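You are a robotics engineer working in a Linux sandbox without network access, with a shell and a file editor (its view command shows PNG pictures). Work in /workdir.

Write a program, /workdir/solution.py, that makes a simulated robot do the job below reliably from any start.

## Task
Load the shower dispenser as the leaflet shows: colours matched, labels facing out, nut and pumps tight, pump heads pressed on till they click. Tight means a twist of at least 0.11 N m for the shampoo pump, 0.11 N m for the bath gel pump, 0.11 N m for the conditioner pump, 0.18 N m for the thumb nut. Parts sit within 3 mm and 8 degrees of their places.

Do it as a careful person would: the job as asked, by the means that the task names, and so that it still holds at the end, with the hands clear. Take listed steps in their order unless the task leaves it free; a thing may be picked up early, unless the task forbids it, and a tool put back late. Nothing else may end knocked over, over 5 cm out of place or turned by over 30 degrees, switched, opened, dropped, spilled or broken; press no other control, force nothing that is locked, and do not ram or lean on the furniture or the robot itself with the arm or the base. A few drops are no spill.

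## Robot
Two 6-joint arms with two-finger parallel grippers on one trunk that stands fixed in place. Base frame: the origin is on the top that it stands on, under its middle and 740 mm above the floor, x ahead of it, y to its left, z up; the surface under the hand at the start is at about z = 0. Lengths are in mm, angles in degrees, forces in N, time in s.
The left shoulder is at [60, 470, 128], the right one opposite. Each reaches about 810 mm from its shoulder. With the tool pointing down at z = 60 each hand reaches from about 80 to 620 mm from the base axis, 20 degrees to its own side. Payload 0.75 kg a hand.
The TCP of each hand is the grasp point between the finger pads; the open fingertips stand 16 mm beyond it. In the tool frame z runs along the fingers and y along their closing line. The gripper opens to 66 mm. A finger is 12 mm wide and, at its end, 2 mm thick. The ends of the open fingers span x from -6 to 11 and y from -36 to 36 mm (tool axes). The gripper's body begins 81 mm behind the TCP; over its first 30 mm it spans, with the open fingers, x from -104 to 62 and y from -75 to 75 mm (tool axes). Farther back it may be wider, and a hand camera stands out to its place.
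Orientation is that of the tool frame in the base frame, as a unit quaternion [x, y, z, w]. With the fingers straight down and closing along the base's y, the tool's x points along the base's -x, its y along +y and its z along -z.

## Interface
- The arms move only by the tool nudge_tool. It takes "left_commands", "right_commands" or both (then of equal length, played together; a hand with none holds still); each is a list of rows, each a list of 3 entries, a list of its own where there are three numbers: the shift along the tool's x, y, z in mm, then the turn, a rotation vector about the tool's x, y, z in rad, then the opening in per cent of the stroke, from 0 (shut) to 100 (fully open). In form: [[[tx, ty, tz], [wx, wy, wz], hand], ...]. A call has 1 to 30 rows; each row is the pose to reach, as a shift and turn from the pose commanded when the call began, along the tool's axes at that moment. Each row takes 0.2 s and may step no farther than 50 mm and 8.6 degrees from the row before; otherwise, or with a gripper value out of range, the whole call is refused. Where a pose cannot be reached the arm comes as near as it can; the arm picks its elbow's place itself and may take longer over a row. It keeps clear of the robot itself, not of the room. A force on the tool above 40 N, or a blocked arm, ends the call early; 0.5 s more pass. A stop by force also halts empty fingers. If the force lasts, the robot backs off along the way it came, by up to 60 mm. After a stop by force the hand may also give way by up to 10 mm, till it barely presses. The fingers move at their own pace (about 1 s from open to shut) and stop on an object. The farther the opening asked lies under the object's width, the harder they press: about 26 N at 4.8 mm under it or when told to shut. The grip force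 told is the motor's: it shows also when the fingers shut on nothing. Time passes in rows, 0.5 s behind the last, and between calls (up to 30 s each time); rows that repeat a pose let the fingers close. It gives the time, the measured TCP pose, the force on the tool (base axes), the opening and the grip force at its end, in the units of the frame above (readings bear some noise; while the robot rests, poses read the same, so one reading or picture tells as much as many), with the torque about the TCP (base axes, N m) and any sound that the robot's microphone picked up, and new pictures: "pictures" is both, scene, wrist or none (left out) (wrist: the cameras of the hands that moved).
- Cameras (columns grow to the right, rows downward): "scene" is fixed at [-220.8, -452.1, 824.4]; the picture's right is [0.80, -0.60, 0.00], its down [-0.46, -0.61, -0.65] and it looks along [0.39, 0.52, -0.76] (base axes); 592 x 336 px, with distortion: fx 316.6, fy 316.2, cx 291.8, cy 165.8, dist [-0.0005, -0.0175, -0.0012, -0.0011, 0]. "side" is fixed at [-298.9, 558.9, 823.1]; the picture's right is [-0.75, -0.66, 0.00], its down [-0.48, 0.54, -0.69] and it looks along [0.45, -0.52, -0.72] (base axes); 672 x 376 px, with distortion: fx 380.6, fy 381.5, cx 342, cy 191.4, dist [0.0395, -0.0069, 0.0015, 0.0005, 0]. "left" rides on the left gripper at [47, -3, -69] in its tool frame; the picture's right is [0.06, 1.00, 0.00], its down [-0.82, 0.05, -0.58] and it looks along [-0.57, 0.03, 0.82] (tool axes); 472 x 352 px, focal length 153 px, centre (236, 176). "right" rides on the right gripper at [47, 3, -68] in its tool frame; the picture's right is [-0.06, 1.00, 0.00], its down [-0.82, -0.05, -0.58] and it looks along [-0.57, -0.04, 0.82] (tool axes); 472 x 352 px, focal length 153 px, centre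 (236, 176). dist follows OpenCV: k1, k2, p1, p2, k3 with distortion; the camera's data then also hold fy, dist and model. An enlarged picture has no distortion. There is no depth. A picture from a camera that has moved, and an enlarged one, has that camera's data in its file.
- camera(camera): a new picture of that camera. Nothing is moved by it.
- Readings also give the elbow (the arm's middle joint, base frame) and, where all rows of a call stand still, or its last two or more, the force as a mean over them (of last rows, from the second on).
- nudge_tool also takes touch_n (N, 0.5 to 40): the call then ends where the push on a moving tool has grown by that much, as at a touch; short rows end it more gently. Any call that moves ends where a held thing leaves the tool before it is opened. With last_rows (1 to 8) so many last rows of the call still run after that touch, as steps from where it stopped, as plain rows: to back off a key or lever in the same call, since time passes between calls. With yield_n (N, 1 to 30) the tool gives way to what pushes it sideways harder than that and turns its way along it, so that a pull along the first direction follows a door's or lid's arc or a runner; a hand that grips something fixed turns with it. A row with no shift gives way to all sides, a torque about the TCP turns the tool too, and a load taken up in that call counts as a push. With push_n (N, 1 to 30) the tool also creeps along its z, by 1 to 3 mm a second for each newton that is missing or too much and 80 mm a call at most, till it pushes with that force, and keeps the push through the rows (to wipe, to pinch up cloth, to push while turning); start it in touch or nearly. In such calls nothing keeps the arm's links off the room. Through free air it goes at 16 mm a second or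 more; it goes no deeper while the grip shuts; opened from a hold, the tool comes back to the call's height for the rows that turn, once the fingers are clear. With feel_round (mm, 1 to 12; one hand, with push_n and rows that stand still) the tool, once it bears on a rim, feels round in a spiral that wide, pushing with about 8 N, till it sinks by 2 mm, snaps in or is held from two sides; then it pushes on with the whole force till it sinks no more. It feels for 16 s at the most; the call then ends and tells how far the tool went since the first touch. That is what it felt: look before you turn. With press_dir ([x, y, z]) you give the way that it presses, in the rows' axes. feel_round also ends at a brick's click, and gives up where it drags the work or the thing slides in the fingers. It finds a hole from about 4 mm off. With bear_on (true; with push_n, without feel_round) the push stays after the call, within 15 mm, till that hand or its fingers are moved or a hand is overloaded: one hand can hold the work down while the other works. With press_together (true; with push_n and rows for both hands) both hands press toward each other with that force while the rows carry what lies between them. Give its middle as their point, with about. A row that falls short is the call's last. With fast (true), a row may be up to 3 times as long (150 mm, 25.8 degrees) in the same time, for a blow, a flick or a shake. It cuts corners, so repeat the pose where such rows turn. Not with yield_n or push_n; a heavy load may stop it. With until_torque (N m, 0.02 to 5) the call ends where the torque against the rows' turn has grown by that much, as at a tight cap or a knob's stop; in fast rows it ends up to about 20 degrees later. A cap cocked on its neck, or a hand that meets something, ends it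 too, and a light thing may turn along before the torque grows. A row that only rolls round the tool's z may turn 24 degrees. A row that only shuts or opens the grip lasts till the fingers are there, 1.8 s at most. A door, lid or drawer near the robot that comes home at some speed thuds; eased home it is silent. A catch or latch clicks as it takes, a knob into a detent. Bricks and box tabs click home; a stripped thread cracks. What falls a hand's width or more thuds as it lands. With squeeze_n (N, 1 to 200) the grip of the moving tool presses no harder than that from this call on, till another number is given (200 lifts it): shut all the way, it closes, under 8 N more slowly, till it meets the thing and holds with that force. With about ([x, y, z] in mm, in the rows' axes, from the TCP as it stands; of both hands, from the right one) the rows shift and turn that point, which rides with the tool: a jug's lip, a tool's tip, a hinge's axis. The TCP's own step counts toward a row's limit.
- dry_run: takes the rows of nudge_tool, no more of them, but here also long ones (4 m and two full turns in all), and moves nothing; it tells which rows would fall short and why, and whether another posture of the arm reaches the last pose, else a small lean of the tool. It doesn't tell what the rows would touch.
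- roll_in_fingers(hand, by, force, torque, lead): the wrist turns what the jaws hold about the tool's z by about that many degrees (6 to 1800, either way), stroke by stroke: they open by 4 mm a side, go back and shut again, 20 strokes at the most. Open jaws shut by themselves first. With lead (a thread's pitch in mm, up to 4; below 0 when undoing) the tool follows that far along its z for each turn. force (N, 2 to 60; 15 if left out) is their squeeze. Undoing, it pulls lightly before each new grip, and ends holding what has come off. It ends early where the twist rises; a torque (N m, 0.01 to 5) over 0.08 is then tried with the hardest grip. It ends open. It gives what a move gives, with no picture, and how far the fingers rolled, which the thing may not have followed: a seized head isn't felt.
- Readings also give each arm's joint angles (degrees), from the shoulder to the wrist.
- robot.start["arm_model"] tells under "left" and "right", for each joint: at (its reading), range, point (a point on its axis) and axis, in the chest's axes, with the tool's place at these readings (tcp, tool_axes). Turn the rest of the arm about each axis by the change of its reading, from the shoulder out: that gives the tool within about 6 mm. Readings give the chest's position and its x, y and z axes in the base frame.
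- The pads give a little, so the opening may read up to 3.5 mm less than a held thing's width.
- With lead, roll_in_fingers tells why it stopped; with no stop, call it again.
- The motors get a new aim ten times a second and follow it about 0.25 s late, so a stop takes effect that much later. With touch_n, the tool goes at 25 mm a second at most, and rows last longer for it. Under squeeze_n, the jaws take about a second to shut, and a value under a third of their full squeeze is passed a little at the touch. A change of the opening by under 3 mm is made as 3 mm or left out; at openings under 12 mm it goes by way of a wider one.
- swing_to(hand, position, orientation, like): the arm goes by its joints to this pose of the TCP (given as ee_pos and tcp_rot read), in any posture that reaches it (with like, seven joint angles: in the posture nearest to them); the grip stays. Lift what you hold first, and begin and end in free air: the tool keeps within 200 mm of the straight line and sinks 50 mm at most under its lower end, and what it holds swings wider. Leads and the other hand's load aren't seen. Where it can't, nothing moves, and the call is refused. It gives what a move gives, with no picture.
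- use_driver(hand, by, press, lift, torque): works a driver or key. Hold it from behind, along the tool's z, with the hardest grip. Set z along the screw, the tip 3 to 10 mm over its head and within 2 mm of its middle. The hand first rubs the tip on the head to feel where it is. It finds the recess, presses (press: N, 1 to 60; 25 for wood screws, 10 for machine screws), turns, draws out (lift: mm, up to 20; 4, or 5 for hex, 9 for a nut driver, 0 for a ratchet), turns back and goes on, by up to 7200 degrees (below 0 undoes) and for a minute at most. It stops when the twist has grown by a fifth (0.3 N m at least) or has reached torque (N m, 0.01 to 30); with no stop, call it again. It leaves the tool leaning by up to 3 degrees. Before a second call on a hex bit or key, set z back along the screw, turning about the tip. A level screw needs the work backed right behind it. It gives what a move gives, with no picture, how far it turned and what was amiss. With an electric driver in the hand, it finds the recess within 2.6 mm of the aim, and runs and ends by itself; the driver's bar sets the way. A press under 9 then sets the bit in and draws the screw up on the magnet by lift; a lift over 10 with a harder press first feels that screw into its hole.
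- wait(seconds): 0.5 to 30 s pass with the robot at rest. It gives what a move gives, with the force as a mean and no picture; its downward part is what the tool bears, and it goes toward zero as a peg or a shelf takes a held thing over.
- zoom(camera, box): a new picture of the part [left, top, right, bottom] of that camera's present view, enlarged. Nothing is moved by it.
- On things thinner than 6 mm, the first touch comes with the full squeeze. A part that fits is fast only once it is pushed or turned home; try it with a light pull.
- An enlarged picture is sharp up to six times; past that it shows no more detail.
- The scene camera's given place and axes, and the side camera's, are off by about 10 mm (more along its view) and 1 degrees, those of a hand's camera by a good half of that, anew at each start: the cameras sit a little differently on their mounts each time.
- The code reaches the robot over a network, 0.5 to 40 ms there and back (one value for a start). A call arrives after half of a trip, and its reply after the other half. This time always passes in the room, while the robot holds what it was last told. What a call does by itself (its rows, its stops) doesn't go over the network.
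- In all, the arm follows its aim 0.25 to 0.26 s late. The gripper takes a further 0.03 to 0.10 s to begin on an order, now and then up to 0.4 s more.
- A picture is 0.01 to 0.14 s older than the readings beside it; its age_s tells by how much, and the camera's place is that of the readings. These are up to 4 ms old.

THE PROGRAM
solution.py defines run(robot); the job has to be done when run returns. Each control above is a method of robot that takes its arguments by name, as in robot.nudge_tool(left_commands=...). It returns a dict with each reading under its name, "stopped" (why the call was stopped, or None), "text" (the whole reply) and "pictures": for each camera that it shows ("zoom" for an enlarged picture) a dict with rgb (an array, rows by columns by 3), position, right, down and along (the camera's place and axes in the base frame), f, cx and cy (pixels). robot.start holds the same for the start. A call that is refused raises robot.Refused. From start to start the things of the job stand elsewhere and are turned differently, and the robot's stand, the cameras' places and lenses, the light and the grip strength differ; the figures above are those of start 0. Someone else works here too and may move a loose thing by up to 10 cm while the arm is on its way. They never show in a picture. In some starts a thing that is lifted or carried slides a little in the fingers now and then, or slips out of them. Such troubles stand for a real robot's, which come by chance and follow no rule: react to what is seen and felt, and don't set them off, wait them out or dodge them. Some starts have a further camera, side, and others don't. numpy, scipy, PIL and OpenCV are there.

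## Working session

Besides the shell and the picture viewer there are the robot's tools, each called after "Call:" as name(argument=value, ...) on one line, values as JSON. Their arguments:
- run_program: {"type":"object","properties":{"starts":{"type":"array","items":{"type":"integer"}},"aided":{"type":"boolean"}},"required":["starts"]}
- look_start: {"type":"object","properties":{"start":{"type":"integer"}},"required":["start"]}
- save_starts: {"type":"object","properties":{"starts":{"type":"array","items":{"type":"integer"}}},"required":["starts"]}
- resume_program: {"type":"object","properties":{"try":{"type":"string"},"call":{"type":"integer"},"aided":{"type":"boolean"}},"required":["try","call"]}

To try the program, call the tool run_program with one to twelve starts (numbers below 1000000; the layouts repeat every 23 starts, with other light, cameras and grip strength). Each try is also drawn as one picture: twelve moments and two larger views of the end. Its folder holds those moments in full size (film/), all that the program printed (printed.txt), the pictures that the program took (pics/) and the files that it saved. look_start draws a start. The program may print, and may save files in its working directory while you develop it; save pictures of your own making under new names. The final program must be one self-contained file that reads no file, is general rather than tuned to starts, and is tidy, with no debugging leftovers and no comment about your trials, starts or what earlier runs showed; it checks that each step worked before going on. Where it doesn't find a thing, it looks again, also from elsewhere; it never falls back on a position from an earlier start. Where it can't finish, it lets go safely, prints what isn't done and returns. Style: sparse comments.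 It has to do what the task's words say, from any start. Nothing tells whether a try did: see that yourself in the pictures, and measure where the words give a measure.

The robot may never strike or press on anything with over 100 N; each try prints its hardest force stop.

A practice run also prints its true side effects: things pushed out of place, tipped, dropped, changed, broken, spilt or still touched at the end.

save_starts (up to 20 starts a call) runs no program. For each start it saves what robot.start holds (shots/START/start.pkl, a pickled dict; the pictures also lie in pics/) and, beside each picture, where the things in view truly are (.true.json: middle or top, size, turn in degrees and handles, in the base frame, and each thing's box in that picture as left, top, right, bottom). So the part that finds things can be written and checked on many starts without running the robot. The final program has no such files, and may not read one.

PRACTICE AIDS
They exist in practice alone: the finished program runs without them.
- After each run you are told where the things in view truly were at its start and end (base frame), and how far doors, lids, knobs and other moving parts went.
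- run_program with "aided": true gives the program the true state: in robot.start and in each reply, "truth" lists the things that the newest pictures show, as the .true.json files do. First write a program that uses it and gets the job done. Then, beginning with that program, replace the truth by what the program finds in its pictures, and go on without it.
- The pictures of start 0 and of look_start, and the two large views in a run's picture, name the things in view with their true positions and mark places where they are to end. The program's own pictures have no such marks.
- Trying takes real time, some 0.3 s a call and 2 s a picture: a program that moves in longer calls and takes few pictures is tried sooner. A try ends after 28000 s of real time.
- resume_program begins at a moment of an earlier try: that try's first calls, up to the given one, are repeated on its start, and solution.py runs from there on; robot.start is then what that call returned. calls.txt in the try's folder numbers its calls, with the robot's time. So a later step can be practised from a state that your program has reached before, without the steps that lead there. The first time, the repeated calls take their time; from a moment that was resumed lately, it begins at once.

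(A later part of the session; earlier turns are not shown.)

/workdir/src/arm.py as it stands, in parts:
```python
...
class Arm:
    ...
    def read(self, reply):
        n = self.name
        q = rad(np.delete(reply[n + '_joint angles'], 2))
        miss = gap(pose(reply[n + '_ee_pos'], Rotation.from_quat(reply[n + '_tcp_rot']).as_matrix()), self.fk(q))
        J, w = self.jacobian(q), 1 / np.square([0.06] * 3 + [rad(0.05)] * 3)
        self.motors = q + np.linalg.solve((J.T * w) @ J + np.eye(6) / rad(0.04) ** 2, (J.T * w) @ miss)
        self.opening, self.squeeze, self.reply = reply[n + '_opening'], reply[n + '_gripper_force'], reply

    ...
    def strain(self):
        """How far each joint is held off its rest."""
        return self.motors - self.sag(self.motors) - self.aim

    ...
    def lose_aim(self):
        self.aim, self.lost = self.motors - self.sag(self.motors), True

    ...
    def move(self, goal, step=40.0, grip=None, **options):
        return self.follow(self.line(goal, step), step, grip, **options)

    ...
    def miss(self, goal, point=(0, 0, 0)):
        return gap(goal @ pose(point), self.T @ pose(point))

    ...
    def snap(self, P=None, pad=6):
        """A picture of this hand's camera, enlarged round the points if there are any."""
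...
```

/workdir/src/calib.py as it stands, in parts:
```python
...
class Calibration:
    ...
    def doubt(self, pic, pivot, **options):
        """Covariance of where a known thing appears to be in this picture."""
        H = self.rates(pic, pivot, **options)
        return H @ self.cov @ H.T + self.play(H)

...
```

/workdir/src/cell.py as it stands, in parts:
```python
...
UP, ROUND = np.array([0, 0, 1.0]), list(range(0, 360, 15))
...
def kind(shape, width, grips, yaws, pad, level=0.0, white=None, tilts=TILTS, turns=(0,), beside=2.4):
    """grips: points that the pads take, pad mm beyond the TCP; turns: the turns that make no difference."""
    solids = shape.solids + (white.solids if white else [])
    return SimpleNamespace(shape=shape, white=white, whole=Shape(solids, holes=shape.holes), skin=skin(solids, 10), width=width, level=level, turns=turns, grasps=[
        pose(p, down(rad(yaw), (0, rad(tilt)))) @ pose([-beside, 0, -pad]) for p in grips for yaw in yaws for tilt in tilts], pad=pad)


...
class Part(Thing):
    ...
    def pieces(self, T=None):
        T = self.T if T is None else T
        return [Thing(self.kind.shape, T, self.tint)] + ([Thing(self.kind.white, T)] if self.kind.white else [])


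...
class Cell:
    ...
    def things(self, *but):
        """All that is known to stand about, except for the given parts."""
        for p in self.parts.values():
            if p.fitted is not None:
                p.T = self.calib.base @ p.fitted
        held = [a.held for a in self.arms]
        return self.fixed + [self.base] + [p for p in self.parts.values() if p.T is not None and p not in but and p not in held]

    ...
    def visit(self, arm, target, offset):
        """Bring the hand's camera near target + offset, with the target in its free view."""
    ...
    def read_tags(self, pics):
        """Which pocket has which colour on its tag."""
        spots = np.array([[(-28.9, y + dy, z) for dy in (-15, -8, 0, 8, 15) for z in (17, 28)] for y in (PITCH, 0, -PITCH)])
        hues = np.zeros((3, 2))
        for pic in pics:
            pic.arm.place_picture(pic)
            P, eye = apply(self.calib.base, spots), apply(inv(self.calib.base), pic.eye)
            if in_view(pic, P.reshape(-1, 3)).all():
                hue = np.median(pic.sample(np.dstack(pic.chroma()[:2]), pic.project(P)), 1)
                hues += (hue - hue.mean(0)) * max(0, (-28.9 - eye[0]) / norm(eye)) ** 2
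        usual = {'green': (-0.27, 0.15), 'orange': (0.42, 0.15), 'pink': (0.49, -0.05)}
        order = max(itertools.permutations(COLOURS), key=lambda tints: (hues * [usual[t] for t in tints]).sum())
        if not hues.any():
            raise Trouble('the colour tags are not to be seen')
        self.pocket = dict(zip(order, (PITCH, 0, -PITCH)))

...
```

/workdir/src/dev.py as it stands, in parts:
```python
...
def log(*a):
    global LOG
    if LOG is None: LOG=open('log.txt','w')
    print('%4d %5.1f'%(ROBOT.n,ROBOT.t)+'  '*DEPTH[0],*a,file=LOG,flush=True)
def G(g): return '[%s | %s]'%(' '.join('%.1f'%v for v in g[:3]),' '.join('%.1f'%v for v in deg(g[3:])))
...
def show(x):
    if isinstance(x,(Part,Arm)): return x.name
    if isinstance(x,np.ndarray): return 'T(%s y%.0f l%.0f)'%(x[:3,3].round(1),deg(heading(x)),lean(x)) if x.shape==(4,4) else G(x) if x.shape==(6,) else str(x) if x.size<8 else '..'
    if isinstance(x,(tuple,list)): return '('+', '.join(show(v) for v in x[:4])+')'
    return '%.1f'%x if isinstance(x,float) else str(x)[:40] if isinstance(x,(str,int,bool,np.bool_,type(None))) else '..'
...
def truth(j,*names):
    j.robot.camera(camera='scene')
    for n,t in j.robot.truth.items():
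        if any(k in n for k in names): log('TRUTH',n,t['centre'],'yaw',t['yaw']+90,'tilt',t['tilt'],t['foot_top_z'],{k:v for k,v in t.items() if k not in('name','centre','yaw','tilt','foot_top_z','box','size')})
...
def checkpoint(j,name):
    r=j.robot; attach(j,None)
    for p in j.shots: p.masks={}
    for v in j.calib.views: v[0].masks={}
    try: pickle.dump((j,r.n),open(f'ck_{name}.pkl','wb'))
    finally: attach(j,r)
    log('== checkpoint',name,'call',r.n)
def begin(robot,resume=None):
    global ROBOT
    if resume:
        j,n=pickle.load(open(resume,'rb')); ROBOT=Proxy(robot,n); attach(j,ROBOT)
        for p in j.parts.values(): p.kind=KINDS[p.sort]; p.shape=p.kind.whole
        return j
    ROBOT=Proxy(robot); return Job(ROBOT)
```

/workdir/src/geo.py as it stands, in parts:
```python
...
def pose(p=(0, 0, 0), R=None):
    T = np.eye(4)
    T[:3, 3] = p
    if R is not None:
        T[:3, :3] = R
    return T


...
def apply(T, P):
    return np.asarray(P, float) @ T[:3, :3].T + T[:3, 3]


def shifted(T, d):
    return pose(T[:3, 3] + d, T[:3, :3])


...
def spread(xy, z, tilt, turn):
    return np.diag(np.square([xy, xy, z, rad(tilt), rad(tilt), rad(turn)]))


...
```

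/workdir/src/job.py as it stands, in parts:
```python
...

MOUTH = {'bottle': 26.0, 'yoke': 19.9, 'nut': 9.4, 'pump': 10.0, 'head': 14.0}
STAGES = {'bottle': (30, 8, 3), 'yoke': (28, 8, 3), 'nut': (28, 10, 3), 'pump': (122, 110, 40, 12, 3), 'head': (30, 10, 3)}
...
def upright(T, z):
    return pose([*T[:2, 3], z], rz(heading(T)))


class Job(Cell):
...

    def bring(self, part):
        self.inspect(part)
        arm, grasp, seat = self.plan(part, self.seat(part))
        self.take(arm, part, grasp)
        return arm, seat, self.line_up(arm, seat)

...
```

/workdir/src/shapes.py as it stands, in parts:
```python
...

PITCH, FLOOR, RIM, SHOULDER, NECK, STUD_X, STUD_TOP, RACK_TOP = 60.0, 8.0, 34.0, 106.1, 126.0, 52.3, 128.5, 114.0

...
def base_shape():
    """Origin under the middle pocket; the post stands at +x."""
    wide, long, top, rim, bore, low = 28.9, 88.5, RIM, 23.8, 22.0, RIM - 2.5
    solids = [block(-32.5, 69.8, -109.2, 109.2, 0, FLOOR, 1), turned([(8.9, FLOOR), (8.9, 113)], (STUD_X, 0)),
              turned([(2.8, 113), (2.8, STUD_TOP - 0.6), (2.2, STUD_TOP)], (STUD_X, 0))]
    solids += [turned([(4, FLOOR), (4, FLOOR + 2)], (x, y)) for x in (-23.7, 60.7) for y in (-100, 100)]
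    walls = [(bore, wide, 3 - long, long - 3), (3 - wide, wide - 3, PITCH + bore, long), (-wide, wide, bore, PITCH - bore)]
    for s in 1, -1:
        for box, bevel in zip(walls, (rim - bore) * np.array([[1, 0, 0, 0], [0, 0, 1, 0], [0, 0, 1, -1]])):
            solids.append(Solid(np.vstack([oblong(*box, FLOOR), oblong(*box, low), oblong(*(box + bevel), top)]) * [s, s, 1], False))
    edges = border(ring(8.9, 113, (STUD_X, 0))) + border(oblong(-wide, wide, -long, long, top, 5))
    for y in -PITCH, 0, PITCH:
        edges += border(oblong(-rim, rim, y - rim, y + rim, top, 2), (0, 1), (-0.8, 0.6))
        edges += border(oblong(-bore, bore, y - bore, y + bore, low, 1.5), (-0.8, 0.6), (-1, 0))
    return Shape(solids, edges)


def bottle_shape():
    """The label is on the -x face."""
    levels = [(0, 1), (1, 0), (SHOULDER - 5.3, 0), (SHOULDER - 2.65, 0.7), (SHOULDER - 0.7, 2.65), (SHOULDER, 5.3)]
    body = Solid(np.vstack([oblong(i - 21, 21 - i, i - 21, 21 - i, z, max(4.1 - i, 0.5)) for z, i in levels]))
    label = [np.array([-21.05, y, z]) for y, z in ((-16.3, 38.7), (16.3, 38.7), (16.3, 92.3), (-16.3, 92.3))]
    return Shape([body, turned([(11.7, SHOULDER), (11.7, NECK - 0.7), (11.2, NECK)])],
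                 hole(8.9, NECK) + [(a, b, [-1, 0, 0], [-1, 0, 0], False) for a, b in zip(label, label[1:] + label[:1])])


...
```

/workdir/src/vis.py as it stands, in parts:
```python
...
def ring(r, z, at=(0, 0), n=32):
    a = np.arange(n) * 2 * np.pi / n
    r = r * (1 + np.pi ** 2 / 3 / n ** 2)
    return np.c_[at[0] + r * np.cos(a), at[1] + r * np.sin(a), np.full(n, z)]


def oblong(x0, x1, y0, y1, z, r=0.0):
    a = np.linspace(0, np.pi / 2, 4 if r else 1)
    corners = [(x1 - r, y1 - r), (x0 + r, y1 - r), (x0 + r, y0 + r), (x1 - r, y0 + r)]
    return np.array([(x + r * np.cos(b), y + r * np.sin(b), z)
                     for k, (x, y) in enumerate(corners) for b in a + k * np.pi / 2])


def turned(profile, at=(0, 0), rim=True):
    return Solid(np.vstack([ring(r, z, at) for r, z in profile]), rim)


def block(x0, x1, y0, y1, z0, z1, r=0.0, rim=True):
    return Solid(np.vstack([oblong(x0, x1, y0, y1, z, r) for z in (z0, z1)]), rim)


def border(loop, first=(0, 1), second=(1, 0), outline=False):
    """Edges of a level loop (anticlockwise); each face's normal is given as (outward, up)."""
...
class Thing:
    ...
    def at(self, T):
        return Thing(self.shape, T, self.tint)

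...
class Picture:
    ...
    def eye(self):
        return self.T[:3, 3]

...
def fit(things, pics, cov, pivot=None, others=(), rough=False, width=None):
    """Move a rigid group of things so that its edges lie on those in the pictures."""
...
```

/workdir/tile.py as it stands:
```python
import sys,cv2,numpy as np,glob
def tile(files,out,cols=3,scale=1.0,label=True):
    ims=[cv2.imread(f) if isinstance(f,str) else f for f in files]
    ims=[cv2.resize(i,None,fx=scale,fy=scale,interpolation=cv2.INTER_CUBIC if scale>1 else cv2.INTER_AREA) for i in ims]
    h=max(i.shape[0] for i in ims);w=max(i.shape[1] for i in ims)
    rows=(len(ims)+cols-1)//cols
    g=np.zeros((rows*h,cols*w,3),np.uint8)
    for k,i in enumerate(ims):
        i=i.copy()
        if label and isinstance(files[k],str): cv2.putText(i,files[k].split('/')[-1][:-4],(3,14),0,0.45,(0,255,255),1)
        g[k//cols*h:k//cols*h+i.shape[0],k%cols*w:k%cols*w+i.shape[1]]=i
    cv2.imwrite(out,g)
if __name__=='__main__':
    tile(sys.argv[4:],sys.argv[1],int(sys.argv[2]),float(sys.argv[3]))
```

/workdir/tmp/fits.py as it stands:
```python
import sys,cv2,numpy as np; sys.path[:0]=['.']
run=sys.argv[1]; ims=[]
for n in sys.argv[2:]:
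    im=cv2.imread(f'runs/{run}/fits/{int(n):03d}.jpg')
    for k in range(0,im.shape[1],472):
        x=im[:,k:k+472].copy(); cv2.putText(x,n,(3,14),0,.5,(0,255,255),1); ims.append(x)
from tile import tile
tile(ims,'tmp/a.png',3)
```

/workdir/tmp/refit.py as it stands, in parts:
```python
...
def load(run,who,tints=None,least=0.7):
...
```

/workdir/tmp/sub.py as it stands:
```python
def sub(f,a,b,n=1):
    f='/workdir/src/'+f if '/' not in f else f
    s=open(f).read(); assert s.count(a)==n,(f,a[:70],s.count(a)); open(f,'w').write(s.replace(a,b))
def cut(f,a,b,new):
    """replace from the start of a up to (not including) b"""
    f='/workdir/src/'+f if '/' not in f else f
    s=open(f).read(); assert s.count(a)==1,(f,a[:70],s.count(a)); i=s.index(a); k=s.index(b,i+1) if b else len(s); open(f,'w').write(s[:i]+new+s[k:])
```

View /workdir/tmp/a.png

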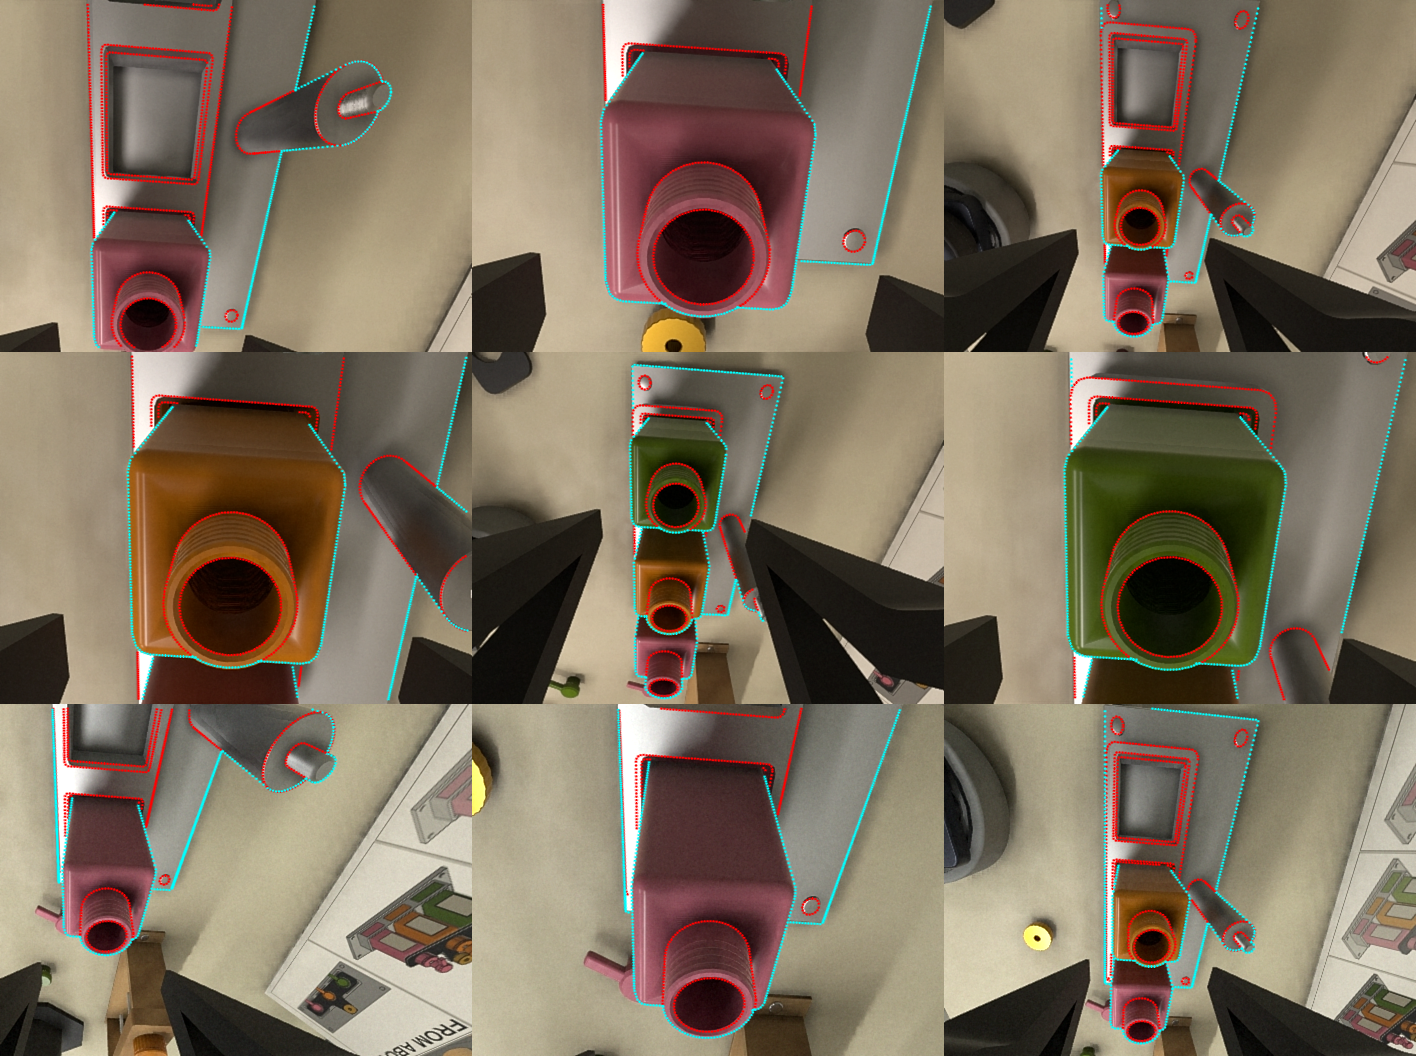

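```bash
cd /workdir; python3 - <<'E'
import sys; sys.path.insert(0,'tmp')
from sub import *
sub('shapes.py',"60.0, 8.0, 34.0, 106.1, 126.0, 52.3, 128.5, 114.0","60.0, 8.0, 34.8, 105.5, 126.0, 52.0, 129.0, 114.0")
cut('shapes.py',"    wide, long, top, rim, bore, low =","    walls =","""    wide, long, top, rim, bore, low = 28.0, 88.1, RIM, 23.7, 22.0, RIM - 2.5
    solids = [block(-33, 69.1, -109.7, 109.7, 2, 9, 1), turned([(8.9, 9), (8.9, 113.5)], (STUD_X, 0)),
              turned([(2.8, 113.5), (2.8, STUD_TOP - 0.6), (2.2, STUD_TOP)], (STUD_X, 0))]
    solids += [turned([(4, 9), (4, 10.3)], (x, y)) for x in (-24.8, 60) for y in (-100.3, 100.3)]
""")
sub('shapes.py',"border(ring(8.9, 113, (STUD_X, 0)))","border(ring(8.9, 113.5, (STUD_X, 0))) + border(ring(2.5, STUD_TOP, (STUD_X, 0), 12))")
sub('shapes.py',"""    levels = [(0, 1), (1, 0), (SHOULDER - 5.3, 0), (SHOULDER - 2.65, 0.7), (SHOULDER - 0.7, 2.65), (SHOULDER, 5.3)]""",
"""    levels = [(0, 1), (1, 0), (101, 0), (103.7, 0.75), (105.7, 2.8), (106.5, 5.6)]""")
sub('shapes.py',"max(4.1 - i, 0.5)","max(4.2 - i, 0.5)")
sub('shapes.py',"turned([(11.7, SHOULDER), (11.7, NECK - 0.7)","turned([(11.7, 106.5), (11.7, NECK - 0.7)")
sub('cell.py',"[(-28.9, y + dy, z)","[(-28, y + dy, z)")
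sub('cell.py',"(-28.9 - eye[0])","(-28 - eye[0])")
sub('job.py',"'yoke': 19.9, 'nut': 9.4","'yoke': 20.5, 'nut': 10.5")
sub('job.py',"    def bring(self",'''    def review(self, arm):
        """Measure all fitted parts afresh."""
        parts = [p for p in self.things() if getattr(p, 'fitted', None) is not None]
        top = apply(self.calib.base, [10, 0, FLOOR + NECK])
        self.visit(arm, top, 150 * UP)
        group = [self.base] + [t for p in parts for t in p.pieces()]
        pics = [arm.snap(apply(self.calib.base, oblong(-20, 64, y - 45, y + 45, FLOOR + NECK))) for y in (-45, 45)]
        frame = pose()
        for _ in range(2):
            group = [self.base] + [t for p in parts for t in p.pieces(self.calib.base @ p.fitted)]
            frame = fit([t.at(frame @ t.T) for t in group], pics, 3 * self.calib.doubt(pics[0], top, base=True), top, [pics[0].fingers]).move @ frame
            for p in parts:
                others = [self.base] + [t for o in parts if o is not p for t in o.pieces(self.calib.base @ o.fitted)]
                T = frame @ self.calib.base @ upright(p.fitted, self.seat(p)[2, 3])
                found = fit(p.pieces(T), pics, spread(1, 0.1, 0.05, 1), None, [pics[0].fingers] + [t.at(frame @ t.T) for t in others])
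                p.fitted = inv(frame @ self.calib.base) @ found.move @ T

    def bring(self''')
E
cat > solution.py <<'E'
import sys; sys.path.insert(0,'/workdir/src')
import dev
from dev import *
dev.SAVE=2; dev.FINELOG=False
def run(robot):
    t0=time.time(); j=begin(robot,'/workdir/runs/013_start4/ck_yoke_black.pkl')
    try:
        j.review(j.arms[0])
        for p in j.parts.values():
            if p.fitted is not None: log(p.name,show(p.fitted))
        nut=j.parts['nut','brass']
        arm,seat,home=j.bring(nut); truth(j,'nut'); checkpoint(j,'nut_lined')
        for rise in 9.5,8,6:
            arm.move(shifted(home,rise*UP),2); log(G(arm.miss(home)),deg(arm.strain()),arm.reply[arm.name+'_ft_force']); truth(j,'nut')
        checkpoint(j,'nut_down')
        for k in range(3):
            r=j.robot.roll_in_fingers(hand=arm.name,by=360,lead=1,torque=0.3); arm.read(r); log(r['text'],G(arm.miss(home))); truth(j,'nut')
    except Exception: log(traceback.format_exc()); print(traceback.format_exc()[-600:])
    pickle.dump(j.robot.calls,open('calls.pkl','wb'))
    print('real',round(time.time()-t0),'in calls',round(j.robot.spent))
E
```

```text
(no output)
```

Call:
resume_program(try="runs/013_start4", call=255, aided=true)

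```text
start 4: the program ran to its end; ended at 386 s after 68 calls; force stops 0; side effects: none; picture: runs/014_start4/film.png
truly, at the start (base frame, mm): square shampoo bottle middle [302.0, 197.0, 63.0], turned -95.0 degrees; square bath gel bottle middle [179.0, 120.0, 63.0], turned -82.0 degrees; square conditioner bottle middle [215.0, 323.0, 63.0], turned -94.0 degrees; locking yoke middle [63.0, 221.0, 17.0], turned -64.0 degrees; thumb nut middle [60.0, -104.0, 8.0], turned -63.0 degrees; shampoo pump middle [220.0, -382.0, 79.0], turned -90.0 degrees; bath gel pump middle [220.0, -258.0, 79.0], turned -90.0 degrees; conditioner pump middle [220.0, -320.0, 79.0], turned -90.0 degrees; shampoo pump head middle [91.0, -293.0, 11.0], turned -69.0 degrees; bath gel pump head middle [5.0, -343.0, 11.0], turned -61.0 degrees; conditioner pump head middle [125.0, -193.0, 11.0], turned -118.0 degrees; leaflet middle [457.0, -84.0, 133.0], turned -75.0 degrees
truly, at the end (base frame, mm): square shampoo bottle middle [160.0, 11.0, 71.0], turned -90.0 degrees; square bath gel bottle middle [160.0, -49.0, 71.0], turned -89.0 degrees; square conditioner bottle middle [160.0, -109.0, 71.0], turned -90.0 degrees; locking yoke middle [182.0, -49.0, 116.0], turned -90.0 degrees; thumb nut middle [212.0, -50.0, 129.0], turned -149.0 degrees; shampoo pump middle [220.0, -382.0, 79.0], turned -90.0 degrees; bath gel pump middle [220.0, -258.0, 79.0], turned -90.0 degrees; conditioner pump middle [220.0, -320.0, 79.0], turned -90.0 degrees; shampoo pump head middle [91.0, -293.0, 11.0], turned -69.0 degrees; bath gel pump head middle [5.0, -343.0, 11.0], turned -61.0 degrees; conditioner pump head middle [125.0, -193.0, 11.0], turned -118.0 degrees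; leaflet middle [457.0, -84.0, 133.0], turned -75.0 degrees
real 131 in calls 128
```

```bash
cd /workdir; cat > tmp/lg.sh <<'E'
#!/bin/bash
# usage: lg.sh RUN [from-pattern]
f=$(ls -d /workdir/runs/$1* | tail -1)/log.txt
if [ -n "$2" ]; then sed -n "/$2/,\$p" $f; else cat $f; fi | grep -v 'look_in_hand.* R ' | grep -v '  fine ' | sed 's/ sd \[.*//; s/   */ /g' | cut -c1-${W:-220}
E
chmod +x tmp/lg.sh; W=600 tmp/lg.sh 014
```

```text
 255 0.0 > review left
 256 179.6 < go left T([219.5 -29.9 212.5] y-168 l180) q[ 72. 41. 31. -0. 109. 84.]
 258 179.6 fit#1 review None 0.93 n1217 [-0.8 1.1 3.3 | -0.3 -0.3 -0.1]
 258 179.6 fit#2 review green 1.00 n87 [0.1 -0.4 -0.0 | 0.0 0.0 0.0]
 258 179.6 fit#3 review orange 0.98 n233 [0.4 0.3 -0.1 | -0.0 0.0 -0.0]
 258 179.6 fit#4 review pink 1.00 n123 [0.3 1.3 -0.1 | -0.0 0.0 -0.2]
 258 179.6 fit#5 review black 0.92 n506 [0.1 0.3 -0.5 | 0.0 0.0 -0.1]
 258 179.6 fit#6 review None 0.94 n1195 [-0.1 -0.1 -0.7 | 0.1 -0.1 0.0]
 258 179.6 fit#7 review green 1.00 n87 [0.0 0.3 0.0 | 0.0 0.0 -0.0]
 258 179.6 fit#8 review orange 0.97 n231 [0.0 0.1 -0.0 | -0.0 -0.0 0.0]
 258 179.6 fit#9 review pink 0.97 n127 [-0.0 -0.3 -0.0 | -0.0 0.0 -0.1]
 258 179.6 fit#10 review black 1.00 n504 [-0.0 -0.0 -0.3 | 0.0 0.0 0.0]
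 258 179.6 shampoo bottle T([ 0.8 59.8 8. ] y0 l0)
 258 179.6 bath gel bottle T([ 1.2 -0.1 8. ] y1 l0)
 258 179.6 conditioner bottle T([ 1.1 -59.3 8. ] y-0 l0)
 258 179.6 yoke T([ 1.1 0.9 113.2] y0 l0)
 258 179.6 > bring nut
 258 179.6 > inspect nut
 259 184.2 < go left T([290. 450. 320.] y180 l180) q[ 5. -22. 94. -0. 107. 5.]
 260 188.2 < go right T([ 58.2 -60. 138. ] y-90 l180) q[90. 12. 92. 0. 76. -0.]
 261 188.2 fit#11 look brass R 0.95 n171 [2.2 -0.1 -0.6 | -0.1 0.0 7.1]
 262 188.2 fit#12 look brass 0.91 n171 [-0.1 0.1 0.1 | 0.0 -0.0 0.1]
 262 188.2 > plan nut T([ 52. 0. 118.5] y0 l0)
 262 188.2 < plan (right, T([ 0. 0. 18.] y45 l180), T([ 52. 0. 118.5] y-150 l0))
 262 188.2 > take right nut T([ 0. 0. 18.] y45 l180)
 263 192.9 < go right T([ 59.1 -105. 58.2] y-11 l180) q[ 90. 10. 112. -0. 58. -79.]
 264 192.9 fit#13 look brass 0.82 n211 [0.5 -0.2 1.1 | 0.1 0.2 0.1]
 267 195.1 < settle True [0.0 -0.4 -1.2 | -0.4 0.2 0.0]
 268 195.1 fit#14 look brass 0.83 n224 [-0.2 0.0 0.3 | 0.1 0.2 -0.0]
 269 196.3 < settle True [0.4 0.7 0.8 | 0.2 0.2 0.1]
 270 196.3 fit#15 look brass 0.66 n267 [-0.0 0.2 -0.7 | 0.1 0.3 -0.4]
 276 200.9 < settle False [-0.0 0.4 0.9 | -0.4 -0.1 -0.2]
 277 202.0 < set_opening 0.0 -> 25.8 24N
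 278 203.1 > line_up right T([ 52. 0. 118.5] y-150 l0)
 279 203.1 fit#16 look_in_hand brass 0.85 n213 [0.3 -0.0 0.2 | 0.6 0.5 -0.1]
 280 207.0 < go right T([209.8 -50.8 174.5] y-105 l180) q[71. 18. 77. -1. 86. -4.]
 283 207.0 fit#18 look_in_hand brass 0.62 n409 [0.0 0.0 -0.2 | 0.9 -0.3 -0.2]
 283 207.0 fit#20 home None 0.84 n679 [-0.5 0.4 2.2 | -0.2 -0.9 -0.4]
 283 207.0 < home miss [-0.8 0.4 -33.8 | -0.8 -0.6 -0.1] hold T([ 0.4 -0. 17.7] y45 l179) op 25.8
 284 208.2 < settle True [-1.0 -0.0 1.8 | 0.3 -0.2 -0.1]
 287 208.2 fit#21 look_in_hand brass 0.71 n431 [-0.0 -0.0 0.0 | 0.0 -0.0 -0.1]
 287 208.2 fit#23 home None 0.78 n679 [0.2 1.3 -0.2 | -0.6 -0.1 0.2]
 287 208.2 < home miss [-0.8 1.3 -18.9 | -0.3 -0.3 0.3] hold T([ 0.4 -0. 17.6] y46 l179) op 25.8
 296 215.2 < settle False [0.1 -0.6 0.7 | -1.1 -0.1 0.0]
 299 215.2 fit#24 look_in_hand brass 0.72 n447 [-0.0 -0.0 0.0 | 0.0 -0.1 -0.0]
 299 215.2 fit#26 home None 0.77 n655 [-0.4 -0.0 0.0 | -0.1 -0.0 0.1]
 299 215.2 < home miss [-0.4 -0.6 -12.8 | -1.2 -0.0 0.1] hold T([ 0.5 -0. 17.6] y46 l179) op 25.8
 307 221.3 < settle False [-0.3 -0.4 0.4 | -1.2 0.0 -0.1]
 310 221.3 fit#27 look_in_hand brass 0.72 n449 [-0.0 -0.0 0.1 | -0.1 -0.1 0.0]
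 310 221.3 fit#29 home None 0.79 n658 [0.2 -0.1 0.1 | 0.0 0.0 -0.0]
 310 221.3 < home miss [-0.1 -0.5 -13.1 | -1.1 0.1 -0.2] hold T([ 0.5 -0.1 17.6] y46 l179) op 25.8
 311 221.3 TRUTH thumb nut [210.0, -49.0, 140.0] yaw -67.0 tilt 2 [132.0, 147.0] {}
 311 221.3 == checkpoint nut_lined call 311
 312 222.6 [-1.4 -0.9 -9.2 | 0.2 0.1 -0.2] [-0.15 -0.35 -0.02 -0.09 0.14 -0.38] [-3.2, -11.5, -1.2]
 313 222.6 TRUTH thumb nut [211.0, -48.0, 135.0] yaw -67.0 tilt 3 [127.0, 144.0] {}
 314 223.6 [-2.0 0.2 -5.9 | 0.4 0.0 -0.0] [-0.29 0.68 -0.68 -0.29 0.29 -0.36] [3.7, 10.6, 2.3]
 315 223.6 TRUTH thumb nut [212.0, -50.0, 132.0] yaw -65.0 tilt 3 [124.0, 141.0] {}
 316 224.3 [-2.5 0.6 -5.5 | 0.4 0.0 0.0] [-0.38 0.98 -0.83 -0.27 0.52 -0.41] [5.1, 13.0, 3.7]
 317 224.3 TRUTH thumb nut [212.0, -50.0, 132.0] yaw -63.0 tilt 0 [124.0, 139.0] {}
 317 224.3 == checkpoint nut_down call 317
 318 284.6 ! roll_in_fingers None ['fingers rolled: 360.0', 'strokes: 7']
 318 284.6 time_s: 284.6
left_ee_pos: [289.8, 452.7, 318.2]
left_tcp_rot: [-0.002, 1.0, 0.013, 0.014]
left_ft_force: [0.2, 0.5, -0.5]
left_mean force: [0.01, 0.04, -0.07]
left_torque: [0.01, -0.04, -0.05]
left_opening: 66.0
left_gripper_force: 0.2
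left_joint angles: [5.7, -22.7, 0.0, 95.2, -1.7, 106.0, 5.4]
left_elbow: [-0.1, 476.0, 428.0]
right_ee_pos: [211.7, -46.0, 136.3]
right_tcp_rot: [0.587, 0.808, -0.004, 0.039]
right_ft_force: [-2.8, -6.2, -1.6]
right_mean force: [-2.35, -6.65, -1.47]
right_torque: [0.06, 0.06, -0.02]
right_opening: 60.6
right_gripper_force: 0.1
right_joint angles: [72.1, 20.6, 0.0, 79.5, -4.2, 81.7, 144.8]
right_elbow: [108.9, -317.1, 387.9]
chest position: [0.1, 0.2, 128.0]
chest axes: [[1.0, 0.0, 0.0], [0.0, 1.0, 0.0], [0.0, 0.0, 1.0]]
fingers rolled: 360.0
strokes: 7 [-2.2 2.1 -2.6 | -2.1 5.4 146.8]
 319 284.6 TRUTH thumb nut [212.0, -50.0, 131.0] yaw -57.0 tilt 0 [123.0, 138.0] {}
 320 328.9 ! roll_in_fingers None ['fingers rolled: 360.0', 'strokes: 5']
 320 328.9 time_s: 328.9
left_ee_pos: [289.8, 452.7, 318.2]
left_tcp_rot: [-0.002, 1.0, 0.013, 0.014]
left_ft_force: [0.7, 0.4, 0.0]
left_mean force: [0.06, -0.09, -0.06]
left_torque: [0.0, -0.02, 0.02]
left_opening: 66.0
left_gripper_force: 0.0
left_joint angles: [5.7, -22.7, 0.0, 95.2, -1.7, 106.0, 5.4]
left_elbow: [-0.1, 476.0, 428.0]
right_ee_pos: [212.6, -45.3, 135.4]
right_tcp_rot: [0.639, 0.768, -0.002, 0.037]
right_ft_force: [-0.4, -1.0, -0.3]
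right_mean force: [-0.36, -0.77, -0.48]
right_torque: [0.16, -0.02, 0.0]
right_opening: 39.9
right_gripper_force: 0.2
right_joint angles: [72.0, 20.7, 0.0, 79.5, -4.0, 81.5, 152.1]
right_elbow: [109.9, -316.1, 388.0]
chest position: [0.1, 0.2, 128.0]
chest axes: [[1.0, 0.0, 0.0], [0.0, 1.0, 0.0], [0.0, 0.0, 1.0]]
fingers rolled: 360.0
strokes: 5 [-3.1 1.4 -1.7 | -2.1 5.4 154.3]
 321 328.9 TRUTH thumb nut [212.0, -50.0, 130.0] yaw -57.0 tilt 0 [122.0, 137.0] {}
 322 385.6 ! roll_in_fingers None ['fingers rolled: 360.0', 'strokes: 5']
 322 385.6 time_s: 385.6
left_ee_pos: [289.8, 452.7, 318.3]
left_tcp_rot: [-0.002, 1.0, 0.013, 0.014]
left_ft_force: [0.2, 0.2, -0.1]
left_mean force: [0.03, -0.11, -0.05]
left_torque: [0.03, 0.04, 0.0]
left_opening: 66.0
left_gripper_force: 0.1
left_joint angles: [5.7, -22.7, 0.0, 95.2, -1.7, 106.0, 5.4]
left_elbow: [-1.2, 476.1, 428.0]
right_ee_pos: [211.7, -46.2, 133.6]
right_tcp_rot: [0.429, 0.902, -0.012, 0.037]
right_ft_force: [1.1, 3.5, 0.8]
right_mean force: [1.43, 4.41, 1.49]
right_torque: [0.04, 0.01, 0.0]
right_opening: 60.0
right_gripper_force: 0.0
right_joint angles: [72.1, 20.6, 0.0, 79.9, -4.0, 81.3, 123.6]
right_elbow: [109.9, -316.1, 388.0]
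chest position: [0.1, 0.2, 128.0]
chest axes: [[1.0, 0.0, 0.0], [0.0, 1.0, 0.0], [0.0, 0.0, 1.0]]
fingers rolled: 360.0
strokes: 5 [-2.2 2.3 0.1 | -1.6 4.6 125.7]
 323 385.6 TRUTH thumb nut [212.0, -50.0, 129.0] yaw -59.0 tilt 0 [121.0, 136.0] {}
```

```bash
cd /workdir; python3 - <<'E'
import sys; sys.path.insert(0,'tmp')
from sub import *
sub('dev.py',"        for p in j.parts.values(): p.kind=KINDS[p.sort]; p.shape=p.kind.whole\n","""        for p in j.parts.values(): p.kind=KINDS[p.sort]; p.shape=p.kind.whole
        if at: ROBOT.n=at
        for a in j.arms: a.read(robot.start)
""")
sub('dev.py',"def begin(robot,resume=None):","def begin(robot,resume=None,at=None):")
E
cat > solution.py <<'E'
import sys; sys.path.insert(0,'/workdir/src')
import dev
from dev import *
dev.SAVE=2; dev.FINELOG=False
def run(robot):
    t0=time.time(); j=begin(robot,'/workdir/runs/014_start4/ck_nut_down.pkl',323)
    try:
        arm=j.arms[1]; nut=arm.held
        r=j.robot.roll_in_fingers(hand=arm.name,by=1440,lead=1,torque=0.3); arm.read(r); log({k:v for k,v in r.items() if not k.startswith(('left','chest','text'))}); truth(j,'nut')
        arm.lose_aim(); arm.grip=100*arm.opening/66; arm.held=None; arm.move(shifted(arm.T,45*UP),15); nut.fitted=j.seat(nut)
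        for p in j.parts.values():
            if p.fitted is not None and p is not nut: p.fitted=shifted(p.fitted,[-1.1,0,0])
        j.review(arm); checkpoint(j,'nut')
        for p in j.parts.values():
            if p.fitted is not None: log(p.name,show(p.fitted))
        pump=j.parts['pump','pink']
        arm,seat,home=j.bring(pump); truth(j,'conditioner pump'); checkpoint(j,'pump_lined')
        for rise in 10,8,6,4,2,0:
            arm.move(shifted(home,rise*UP),2); log(rise,G(arm.miss(home)),deg(arm.strain()),arm.reply[arm.name+'_ft_force']); truth(j,'conditioner pump')
            if arm.miss(shifted(home,rise*UP))[2]<-3: break
        checkpoint(j,'pump_down')
    except Exception: log(traceback.format_exc()); print(traceback.format_exc()[-600:])
    pickle.dump(j.robot.calls,open('calls.pkl','wb'))
    print('real',round(time.time()-t0),'in calls',round(j.robot.spent))
E
```

```text
(no output)
```

Call:
resume_program(try="runs/014_start4", call=323, aided=true)

```text
start 4: the program ran to its end; ended at 514 s after 62 calls; force stops 0; side effects: hk pump c is still touched; picture: runs/015_start4/film.png
truly, at the start (base frame, mm): square shampoo bottle middle [302.0, 197.0, 63.0], turned -95.0 degrees; square bath gel bottle middle [179.0, 120.0, 63.0], turned -82.0 degrees; square conditioner bottle middle [215.0, 323.0, 63.0], turned -94.0 degrees; locking yoke middle [63.0, 221.0, 17.0], turned -64.0 degrees; thumb nut middle [60.0, -104.0, 8.0], turned -63.0 degrees; shampoo pump middle [220.0, -382.0, 79.0], turned -90.0 degrees; bath gel pump middle [220.0, -258.0, 79.0], turned -90.0 degrees; conditioner pump middle [220.0, -320.0, 79.0], turned -90.0 degrees; shampoo pump head middle [91.0, -293.0, 11.0], turned -69.0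 degrees; bath gel pump head middle [5.0, -343.0, 11.0], turned -61.0 degrees; conditioner pump head middle [125.0, -193.0, 11.0], turned -118.0 degrees; leaflet middle [457.0, -84.0, 133.0], turned -75.0 degrees
truly, at the end (base frame, mm): square shampoo bottle middle [160.0, 10.0, 71.0], turned -90.0 degrees; square bath gel bottle middle [160.0, -50.0, 71.0], turned -90.0 degrees; square conditioner bottle middle [160.0, -109.0, 71.0], turned -90.0 degrees; locking yoke middle [181.0, -49.0, 116.0], turned -90.0 degrees; thumb nut middle [212.0, -50.0, 128.0], turned -121.0 degrees; shampoo pump middle [220.0, -382.0, 79.0], turned -90.0 degrees; bath gel pump middle [220.0, -258.0, 79.0], turned -90.0 degrees; conditioner pump middle [160.0, -109.0, 95.0], turned -53.0 degrees; shampoo pump head middle [91.0, -293.0, 11.0], turned -69.0 degrees; bath gel pump head middle [5.0, -343.0, 11.0], turned -61.0 degrees; conditioner pump head middle [125.0, -193.0, 11.0], turned -118.0 degrees; leaflet middle [457.0, -84.0, 133.0], turned -75.0 degrees
real 88 in calls 84
```

```bash
cd /workdir; head -3 runs/014_start4/calls.txt; tail -2 runs/014_start4/calls.txt;  W=700 tmp/lg.sh 015 | grep -v 'review\|pump head'
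```

```text
1 0.8 s swing_to
2 1.7 s nudge_tool
3 4.6 s nudge_tool
322 385.6 s roll_in_fingers
323 385.6 s camera
 324 474.3 ! roll_in_fingers None ['fingers rolled: 331.0', 'strokes: 7']
 324 474.3 {'stopped': None, 'time_s': 474.3, 'right_ee_pos': [213.5, -46.3, 132.3], 'right_tcp_rot': [0.633, 0.774, -0.01, 0.036], 'right_ft_force': [1.3, 6.1, 0.7], 'right_mean force': [1.53, 5.28, 1.3], 'right_torque': [-0.3, 0.01, 0.03], 'right_opening': 65.7, 'right_gripper_force': 0.1, 'right_joint angles': [71.6, 21.3, 0.0, 79.2, -3.4, 82.1, 150.7], 'right_elbow': [112.0, -314.0, 386.0], 'fingers rolled': 331.0, 'strokes': 7, 'truth': [{'name': 'square shampoo bottle', 'centre': [160.0, 10.0, 71.0], 'size': [42.0, 42.0, 126.0], 'yaw': -90.0, 'tilt': 0, 'foot_top_z': [8.0, 134.0]}, {'name': 'square bath gel bottle', 'centre': [160.0, -50.0, 71.0], 'size': [42.0, 42.0, 126.0], 'yaw': -9
 325 474.3 TRUTH thumb nut [212.0, -50.0, 128.0] yaw -31.0 tilt 0 [120.0, 135.0] {}
 328 481.2 < go right T([180.5 -8.1 216.3] y-104 l180) q[75. 25. 57. -0. 98. -0.]
 330 481.2 == checkpoint nut call 330
 330 481.2 shampoo bottle T([ 0.1 59.7 8. ] y1 l0)
 330 481.2 bath gel bottle T([-0.1 0.2 8. ] y1 l0)
 330 481.2 conditioner bottle T([ 0. -59.3 8. ] y-0 l0)
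 330 481.2 yoke T([ -0.1 0.7 113.4] y0 l0)
 330 481.2 nut T([ 52.5 -0.1 118.6] y-0 l0)
 330 481.2 > bring conditioner pump
 330 481.2 > inspect conditioner pump
 331 484.3 < go right T([ 249.5 -290.5 273.1] y-136 l180) q[ 43. -18. 100. 0. 98. -1.]
 332 484.3 fit#13 look pink R 1.00 n184 [-0.9 -0.2 1.4 | 0.0 -0.2 3.8]
 333 484.3 fit#14 look pink 1.00 n184 [0.3 0.3 0.1 | -0.0 -0.1 -0.1]
 333 484.3 > plan conditioner pump T([ 0. -59.3 124. ] y0 l0)
 333 484.3 < plan (right, T([ 1.2 2.1 19.5] y-120 l180), T([ 0. -59.3 124. ] y15 l0))
 333 484.3 > take right conditioner pump T([ 1.2 2.1 19.5] y-120 l180)
 334 486.2 < go right T([ 217.2 -318.9 177.9] y-142 l180) q[ 44. -26. 124. -0. 81. 6.]
 335 486.2 fit#15 look pink 0.92 n243 [-0.2 -1.0 -3.2 | -0.2 0.2 0.1]
 337 487.9 < settle True [0.3 -0.2 0.7 | 0.3 -0.2 -0.2]
 338 487.9 fit#16 look pink 0.92 n278 [0.3 0.4 0.4 | -0.0 0.1 0.0]
 339 488.9 < settle True [0.9 0.2 -0.7 | 0.3 -0.2 0.2]
 340 488.9 fit#17 look pink 0.87 n272 [0.3 -0.2 -0.5 | 0.1 -0.2 -0.2]
 345 492.8 < settle True [-0.3 0.2 -0.7 | -0.3 0.1 0.0]
 346 493.7 < set_opening 0.0 -> 30.0 24N
 347 495.8 > line_up right T([ 0. -59.3 124. ] y15 l0)
 348 495.8 fit#18 look_in_hand pink 0.71 n258 [0.9 0.6 -0.6 | 0.0 0.3 -0.0]
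 349 498.4 < go right T([ 157.9 -109.5 276.8] y-105 l179) q[ 75. 4. 76. 0. 100. -0.]
 352 498.4 fit#20 look_in_hand pink 0.60 n407 [-0.1 -0.3 0.2 | 1.1 -0.3 0.1]
 352 498.4 fit#22 home None 0.81 n1175 [-0.0 0.3 0.1 | -0.2 -0.2 0.0]
 352 498.4 < home miss [-0.4 -1.0 -133.1 | -1.3 -0.2 -0.4] hold T([ 1.4 -0.1 20.7] y-120 l179) op 30.0
 354 500.4 < settle True [0.5 1.0 0.7 | -0.2 -0.2 0.1]
 357 500.4 fit#23 look_in_hand pink 0.64 n428 [-0.0 0.0 0.0 | -0.0 0.1 -0.0]
 357 500.4 fit#25 home None 0.83 n1155 [-0.1 -0.1 0.6 | 0.1 0.0 -0.1]
 357 500.4 < home miss [0.5 0.9 -118.8 | -0.1 -0.3 0.0] hold T([ 1.3 -0. 20.6] y-120 l179) op 30.0
 358 502.5 < settle True [-0.2 1.1 -1.6 | -0.2 0.0 0.1]
 361 502.5 fit#26 look_in_hand pink 0.50 n457 [0.0 0.1 0.1 | -1.1 0.2 0.0]
 361 502.5 fit#28 home None 0.77 n927 [0.6 0.1 0.0 | 0.0 -0.0 0.0]
 361 502.5 < home miss [0.3 1.3 -51.7 | 1.0 -0.2 0.1] hold T([ 1.5 -0.1 20.5] y-120 l180) op 30.0
 362 504.1 < settle True [-0.2 0.7 0.8 | 0.4 0.0 -0.0]
 365 504.1 fit#29 look_in_hand pink 0.49 n504 [-0.0 -0.0 0.0 | -0.1 0.1 0.0]
 365 504.1 fit#31 home None 0.79 n760 [0.4 -0.0 -0.3 | 0.0 -0.0 -0.1]
 365 504.1 < home miss [0.1 0.7 -21.6 | 0.5 -0.0 -0.1] hold T([ 1.5 -0.1 20.5] y-120 l179) op 30.0
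 371 509.0 < settle True [0.1 -0.3 -0.9 | -0.9 0.0 -0.1]
 374 509.0 fit#32 look_in_hand pink 0.49 n517 [-0.0 -0.0 0.0 | -0.1 0.0 0.1]
 374 509.0 fit#34 home None 0.79 n737 [-0.4 -0.1 0.3 | -0.0 0.0 0.0]
 374 509.0 < home miss [-0.3 -0.3 -13.6 | -0.8 0.0 -0.2] hold T([ 1.6 -0.1 20.4] y-120 l179) op 30.0
 375 509.0 TRUTH conditioner pump [160.0, -108.0, 102.0] yaw 37.0 tilt 2 [33.0, 172.0] {}
 375 509.0 == checkpoint pump_lined call 375
 376 510.4 10 [-0.9 0.1 -9.2 | 0.0 -0.1 -0.1] [-0.27 -0.62 0.41 0.16 -0.23 -0.43] [-2.1, -8.0, -2.3]
 377 510.4 TRUTH conditioner pump [160.0, -109.0, 98.0] yaw 37.0 tilt 1 [29.0, 167.0] {}
 378 511.1 8 [-1.1 -1.1 -9.1 | -0.3 0.1 -0.2] [-0.22 -0.62 -0.28 0.11 0.04 -0.47] [-0.9, -0.5, 3.3]
 379 511.1 TRUTH conditioner pump [161.0, -107.0, 98.0] yaw 37.0 tilt 1 [28.0, 167.0] {}
 380 512.0 6 [-0.8 -1.0 -6.0 | 0.0 -0.0 -0.1] [-0.2 -0.49 -0.77 0.13 0.22 -0.34] [2.6, 6.2, 11.7]
 381 512.0 TRUTH conditioner pump [160.0, -109.0, 95.0] yaw 37.0 tilt 0 [25.0, 164.0] {}
 382 513.0 4 [-0.7 -0.4 -5.9 | -0.2 0.0 -0.0] [-0.22 -0.36 -0.69 0.15 0.24 -0.34] [2.8, 6.1, 10.0]
 383 513.0 TRUTH conditioner pump [160.0, -109.0, 95.0] yaw 37.0 tilt 0 [25.0, 164.0] {}
 384 513.9 2 [-0.7 -0.6 -5.9 | -0.5 0.2 -0.0] [-0.17 -1.09 -0.75 0.07 0.24 -0.25] [2.0, 3.9, 16.3]
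 385 513.9 TRUTH conditioner pump [160.0, -109.0, 95.0] yaw 37.0 tilt 0 [25.0, 164.0] {}
 385 513.9 == checkpoint pump_down call 385
```

```bash
cd /workdir; python3 - <<'E'
import pickle
C=pickle.load(open('runs/015_start4/calls.pkl','rb'))
print(C[0][:3]); print(C[0][3]['text'][-700:]); print(C[0][3].keys())
E
cat runs/015_start4/printed.txt | tail -5; python3 tmp/fits.py 015_start4 7 22 32 34; ls runs/015_start4/pics | head -20
```

```text
(324, 'roll_in_fingers', {'hand': 'right', 'by': 1440, 'lead': 1, 'torque': 0.3})
.014]
left_ft_force: [-0.4, -0.3, -0.2]
left_mean force: [0.24, -0.07, -0.15]
left_torque: [0.0, 0.03, 0.0]
left_opening: 66.0
left_gripper_force: 0.0
left_joint angles: [5.7, -22.7, 0.0, 95.2, -1.7, 106.0, 5.4]
left_elbow: [-0.9, 476.1, 428.0]
right_ee_pos: [213.5, -46.3, 132.3]
right_tcp_rot: [0.633, 0.774, -0.01, 0.036]
right_ft_force: [1.3, 6.1, 0.7]
right_mean force: [1.53, 5.28, 1.3]
right_torque: [-0.3, 0.01, 0.03]
right_opening: 65.7
right_gripper_force: 0.1
right_joint angles: [71.6, 21.3, 0.0, 79.2, -3.4, 82.1, 150.7]
right_elbow: [112.0, -314.0, 386.0]
chest position: [0.1, 0.2, 128.0]
chest axes: [[1.0, 0.0, 0.0], [0.0, 1.0, 0.0], [0.0, 0.0, 1.0]]
fingers rolled: 331.0
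strokes: 7
dict_keys(['stopped', 'text', 'time_s', 'left_ee_pos', 'left_tcp_rot', 'left_ft_force', 'left_mean force', 'left_torque', 'left_opening', 'left_gripper_force', 'left_joint angles', 'left_elbow', 'right_ee_pos', 'right_tcp_rot', 'right_ft_force', 'right_mean force', 'right_torque', 'right_opening', 'right_gripper_force', 'right_joint angles', 'right_elbow', 'chest position', 'chest axes', 'fingers rolled', 'strokes'])
real 88 in calls 84
358_scene.json
358_scene.png
361_scene.json
361_scene.png
365_zoom.json
365_zoom.png
366_zoom.json
366_zoom.png
368_zoom.json
368_zoom.png
369_zoom.json
369_zoom.png
371_zoom.json
371_zoom.png
374_zoom.json
374_zoom.png
376_zoom.json
376_zoom.png
384_zoom.json
384_zoom.png
```

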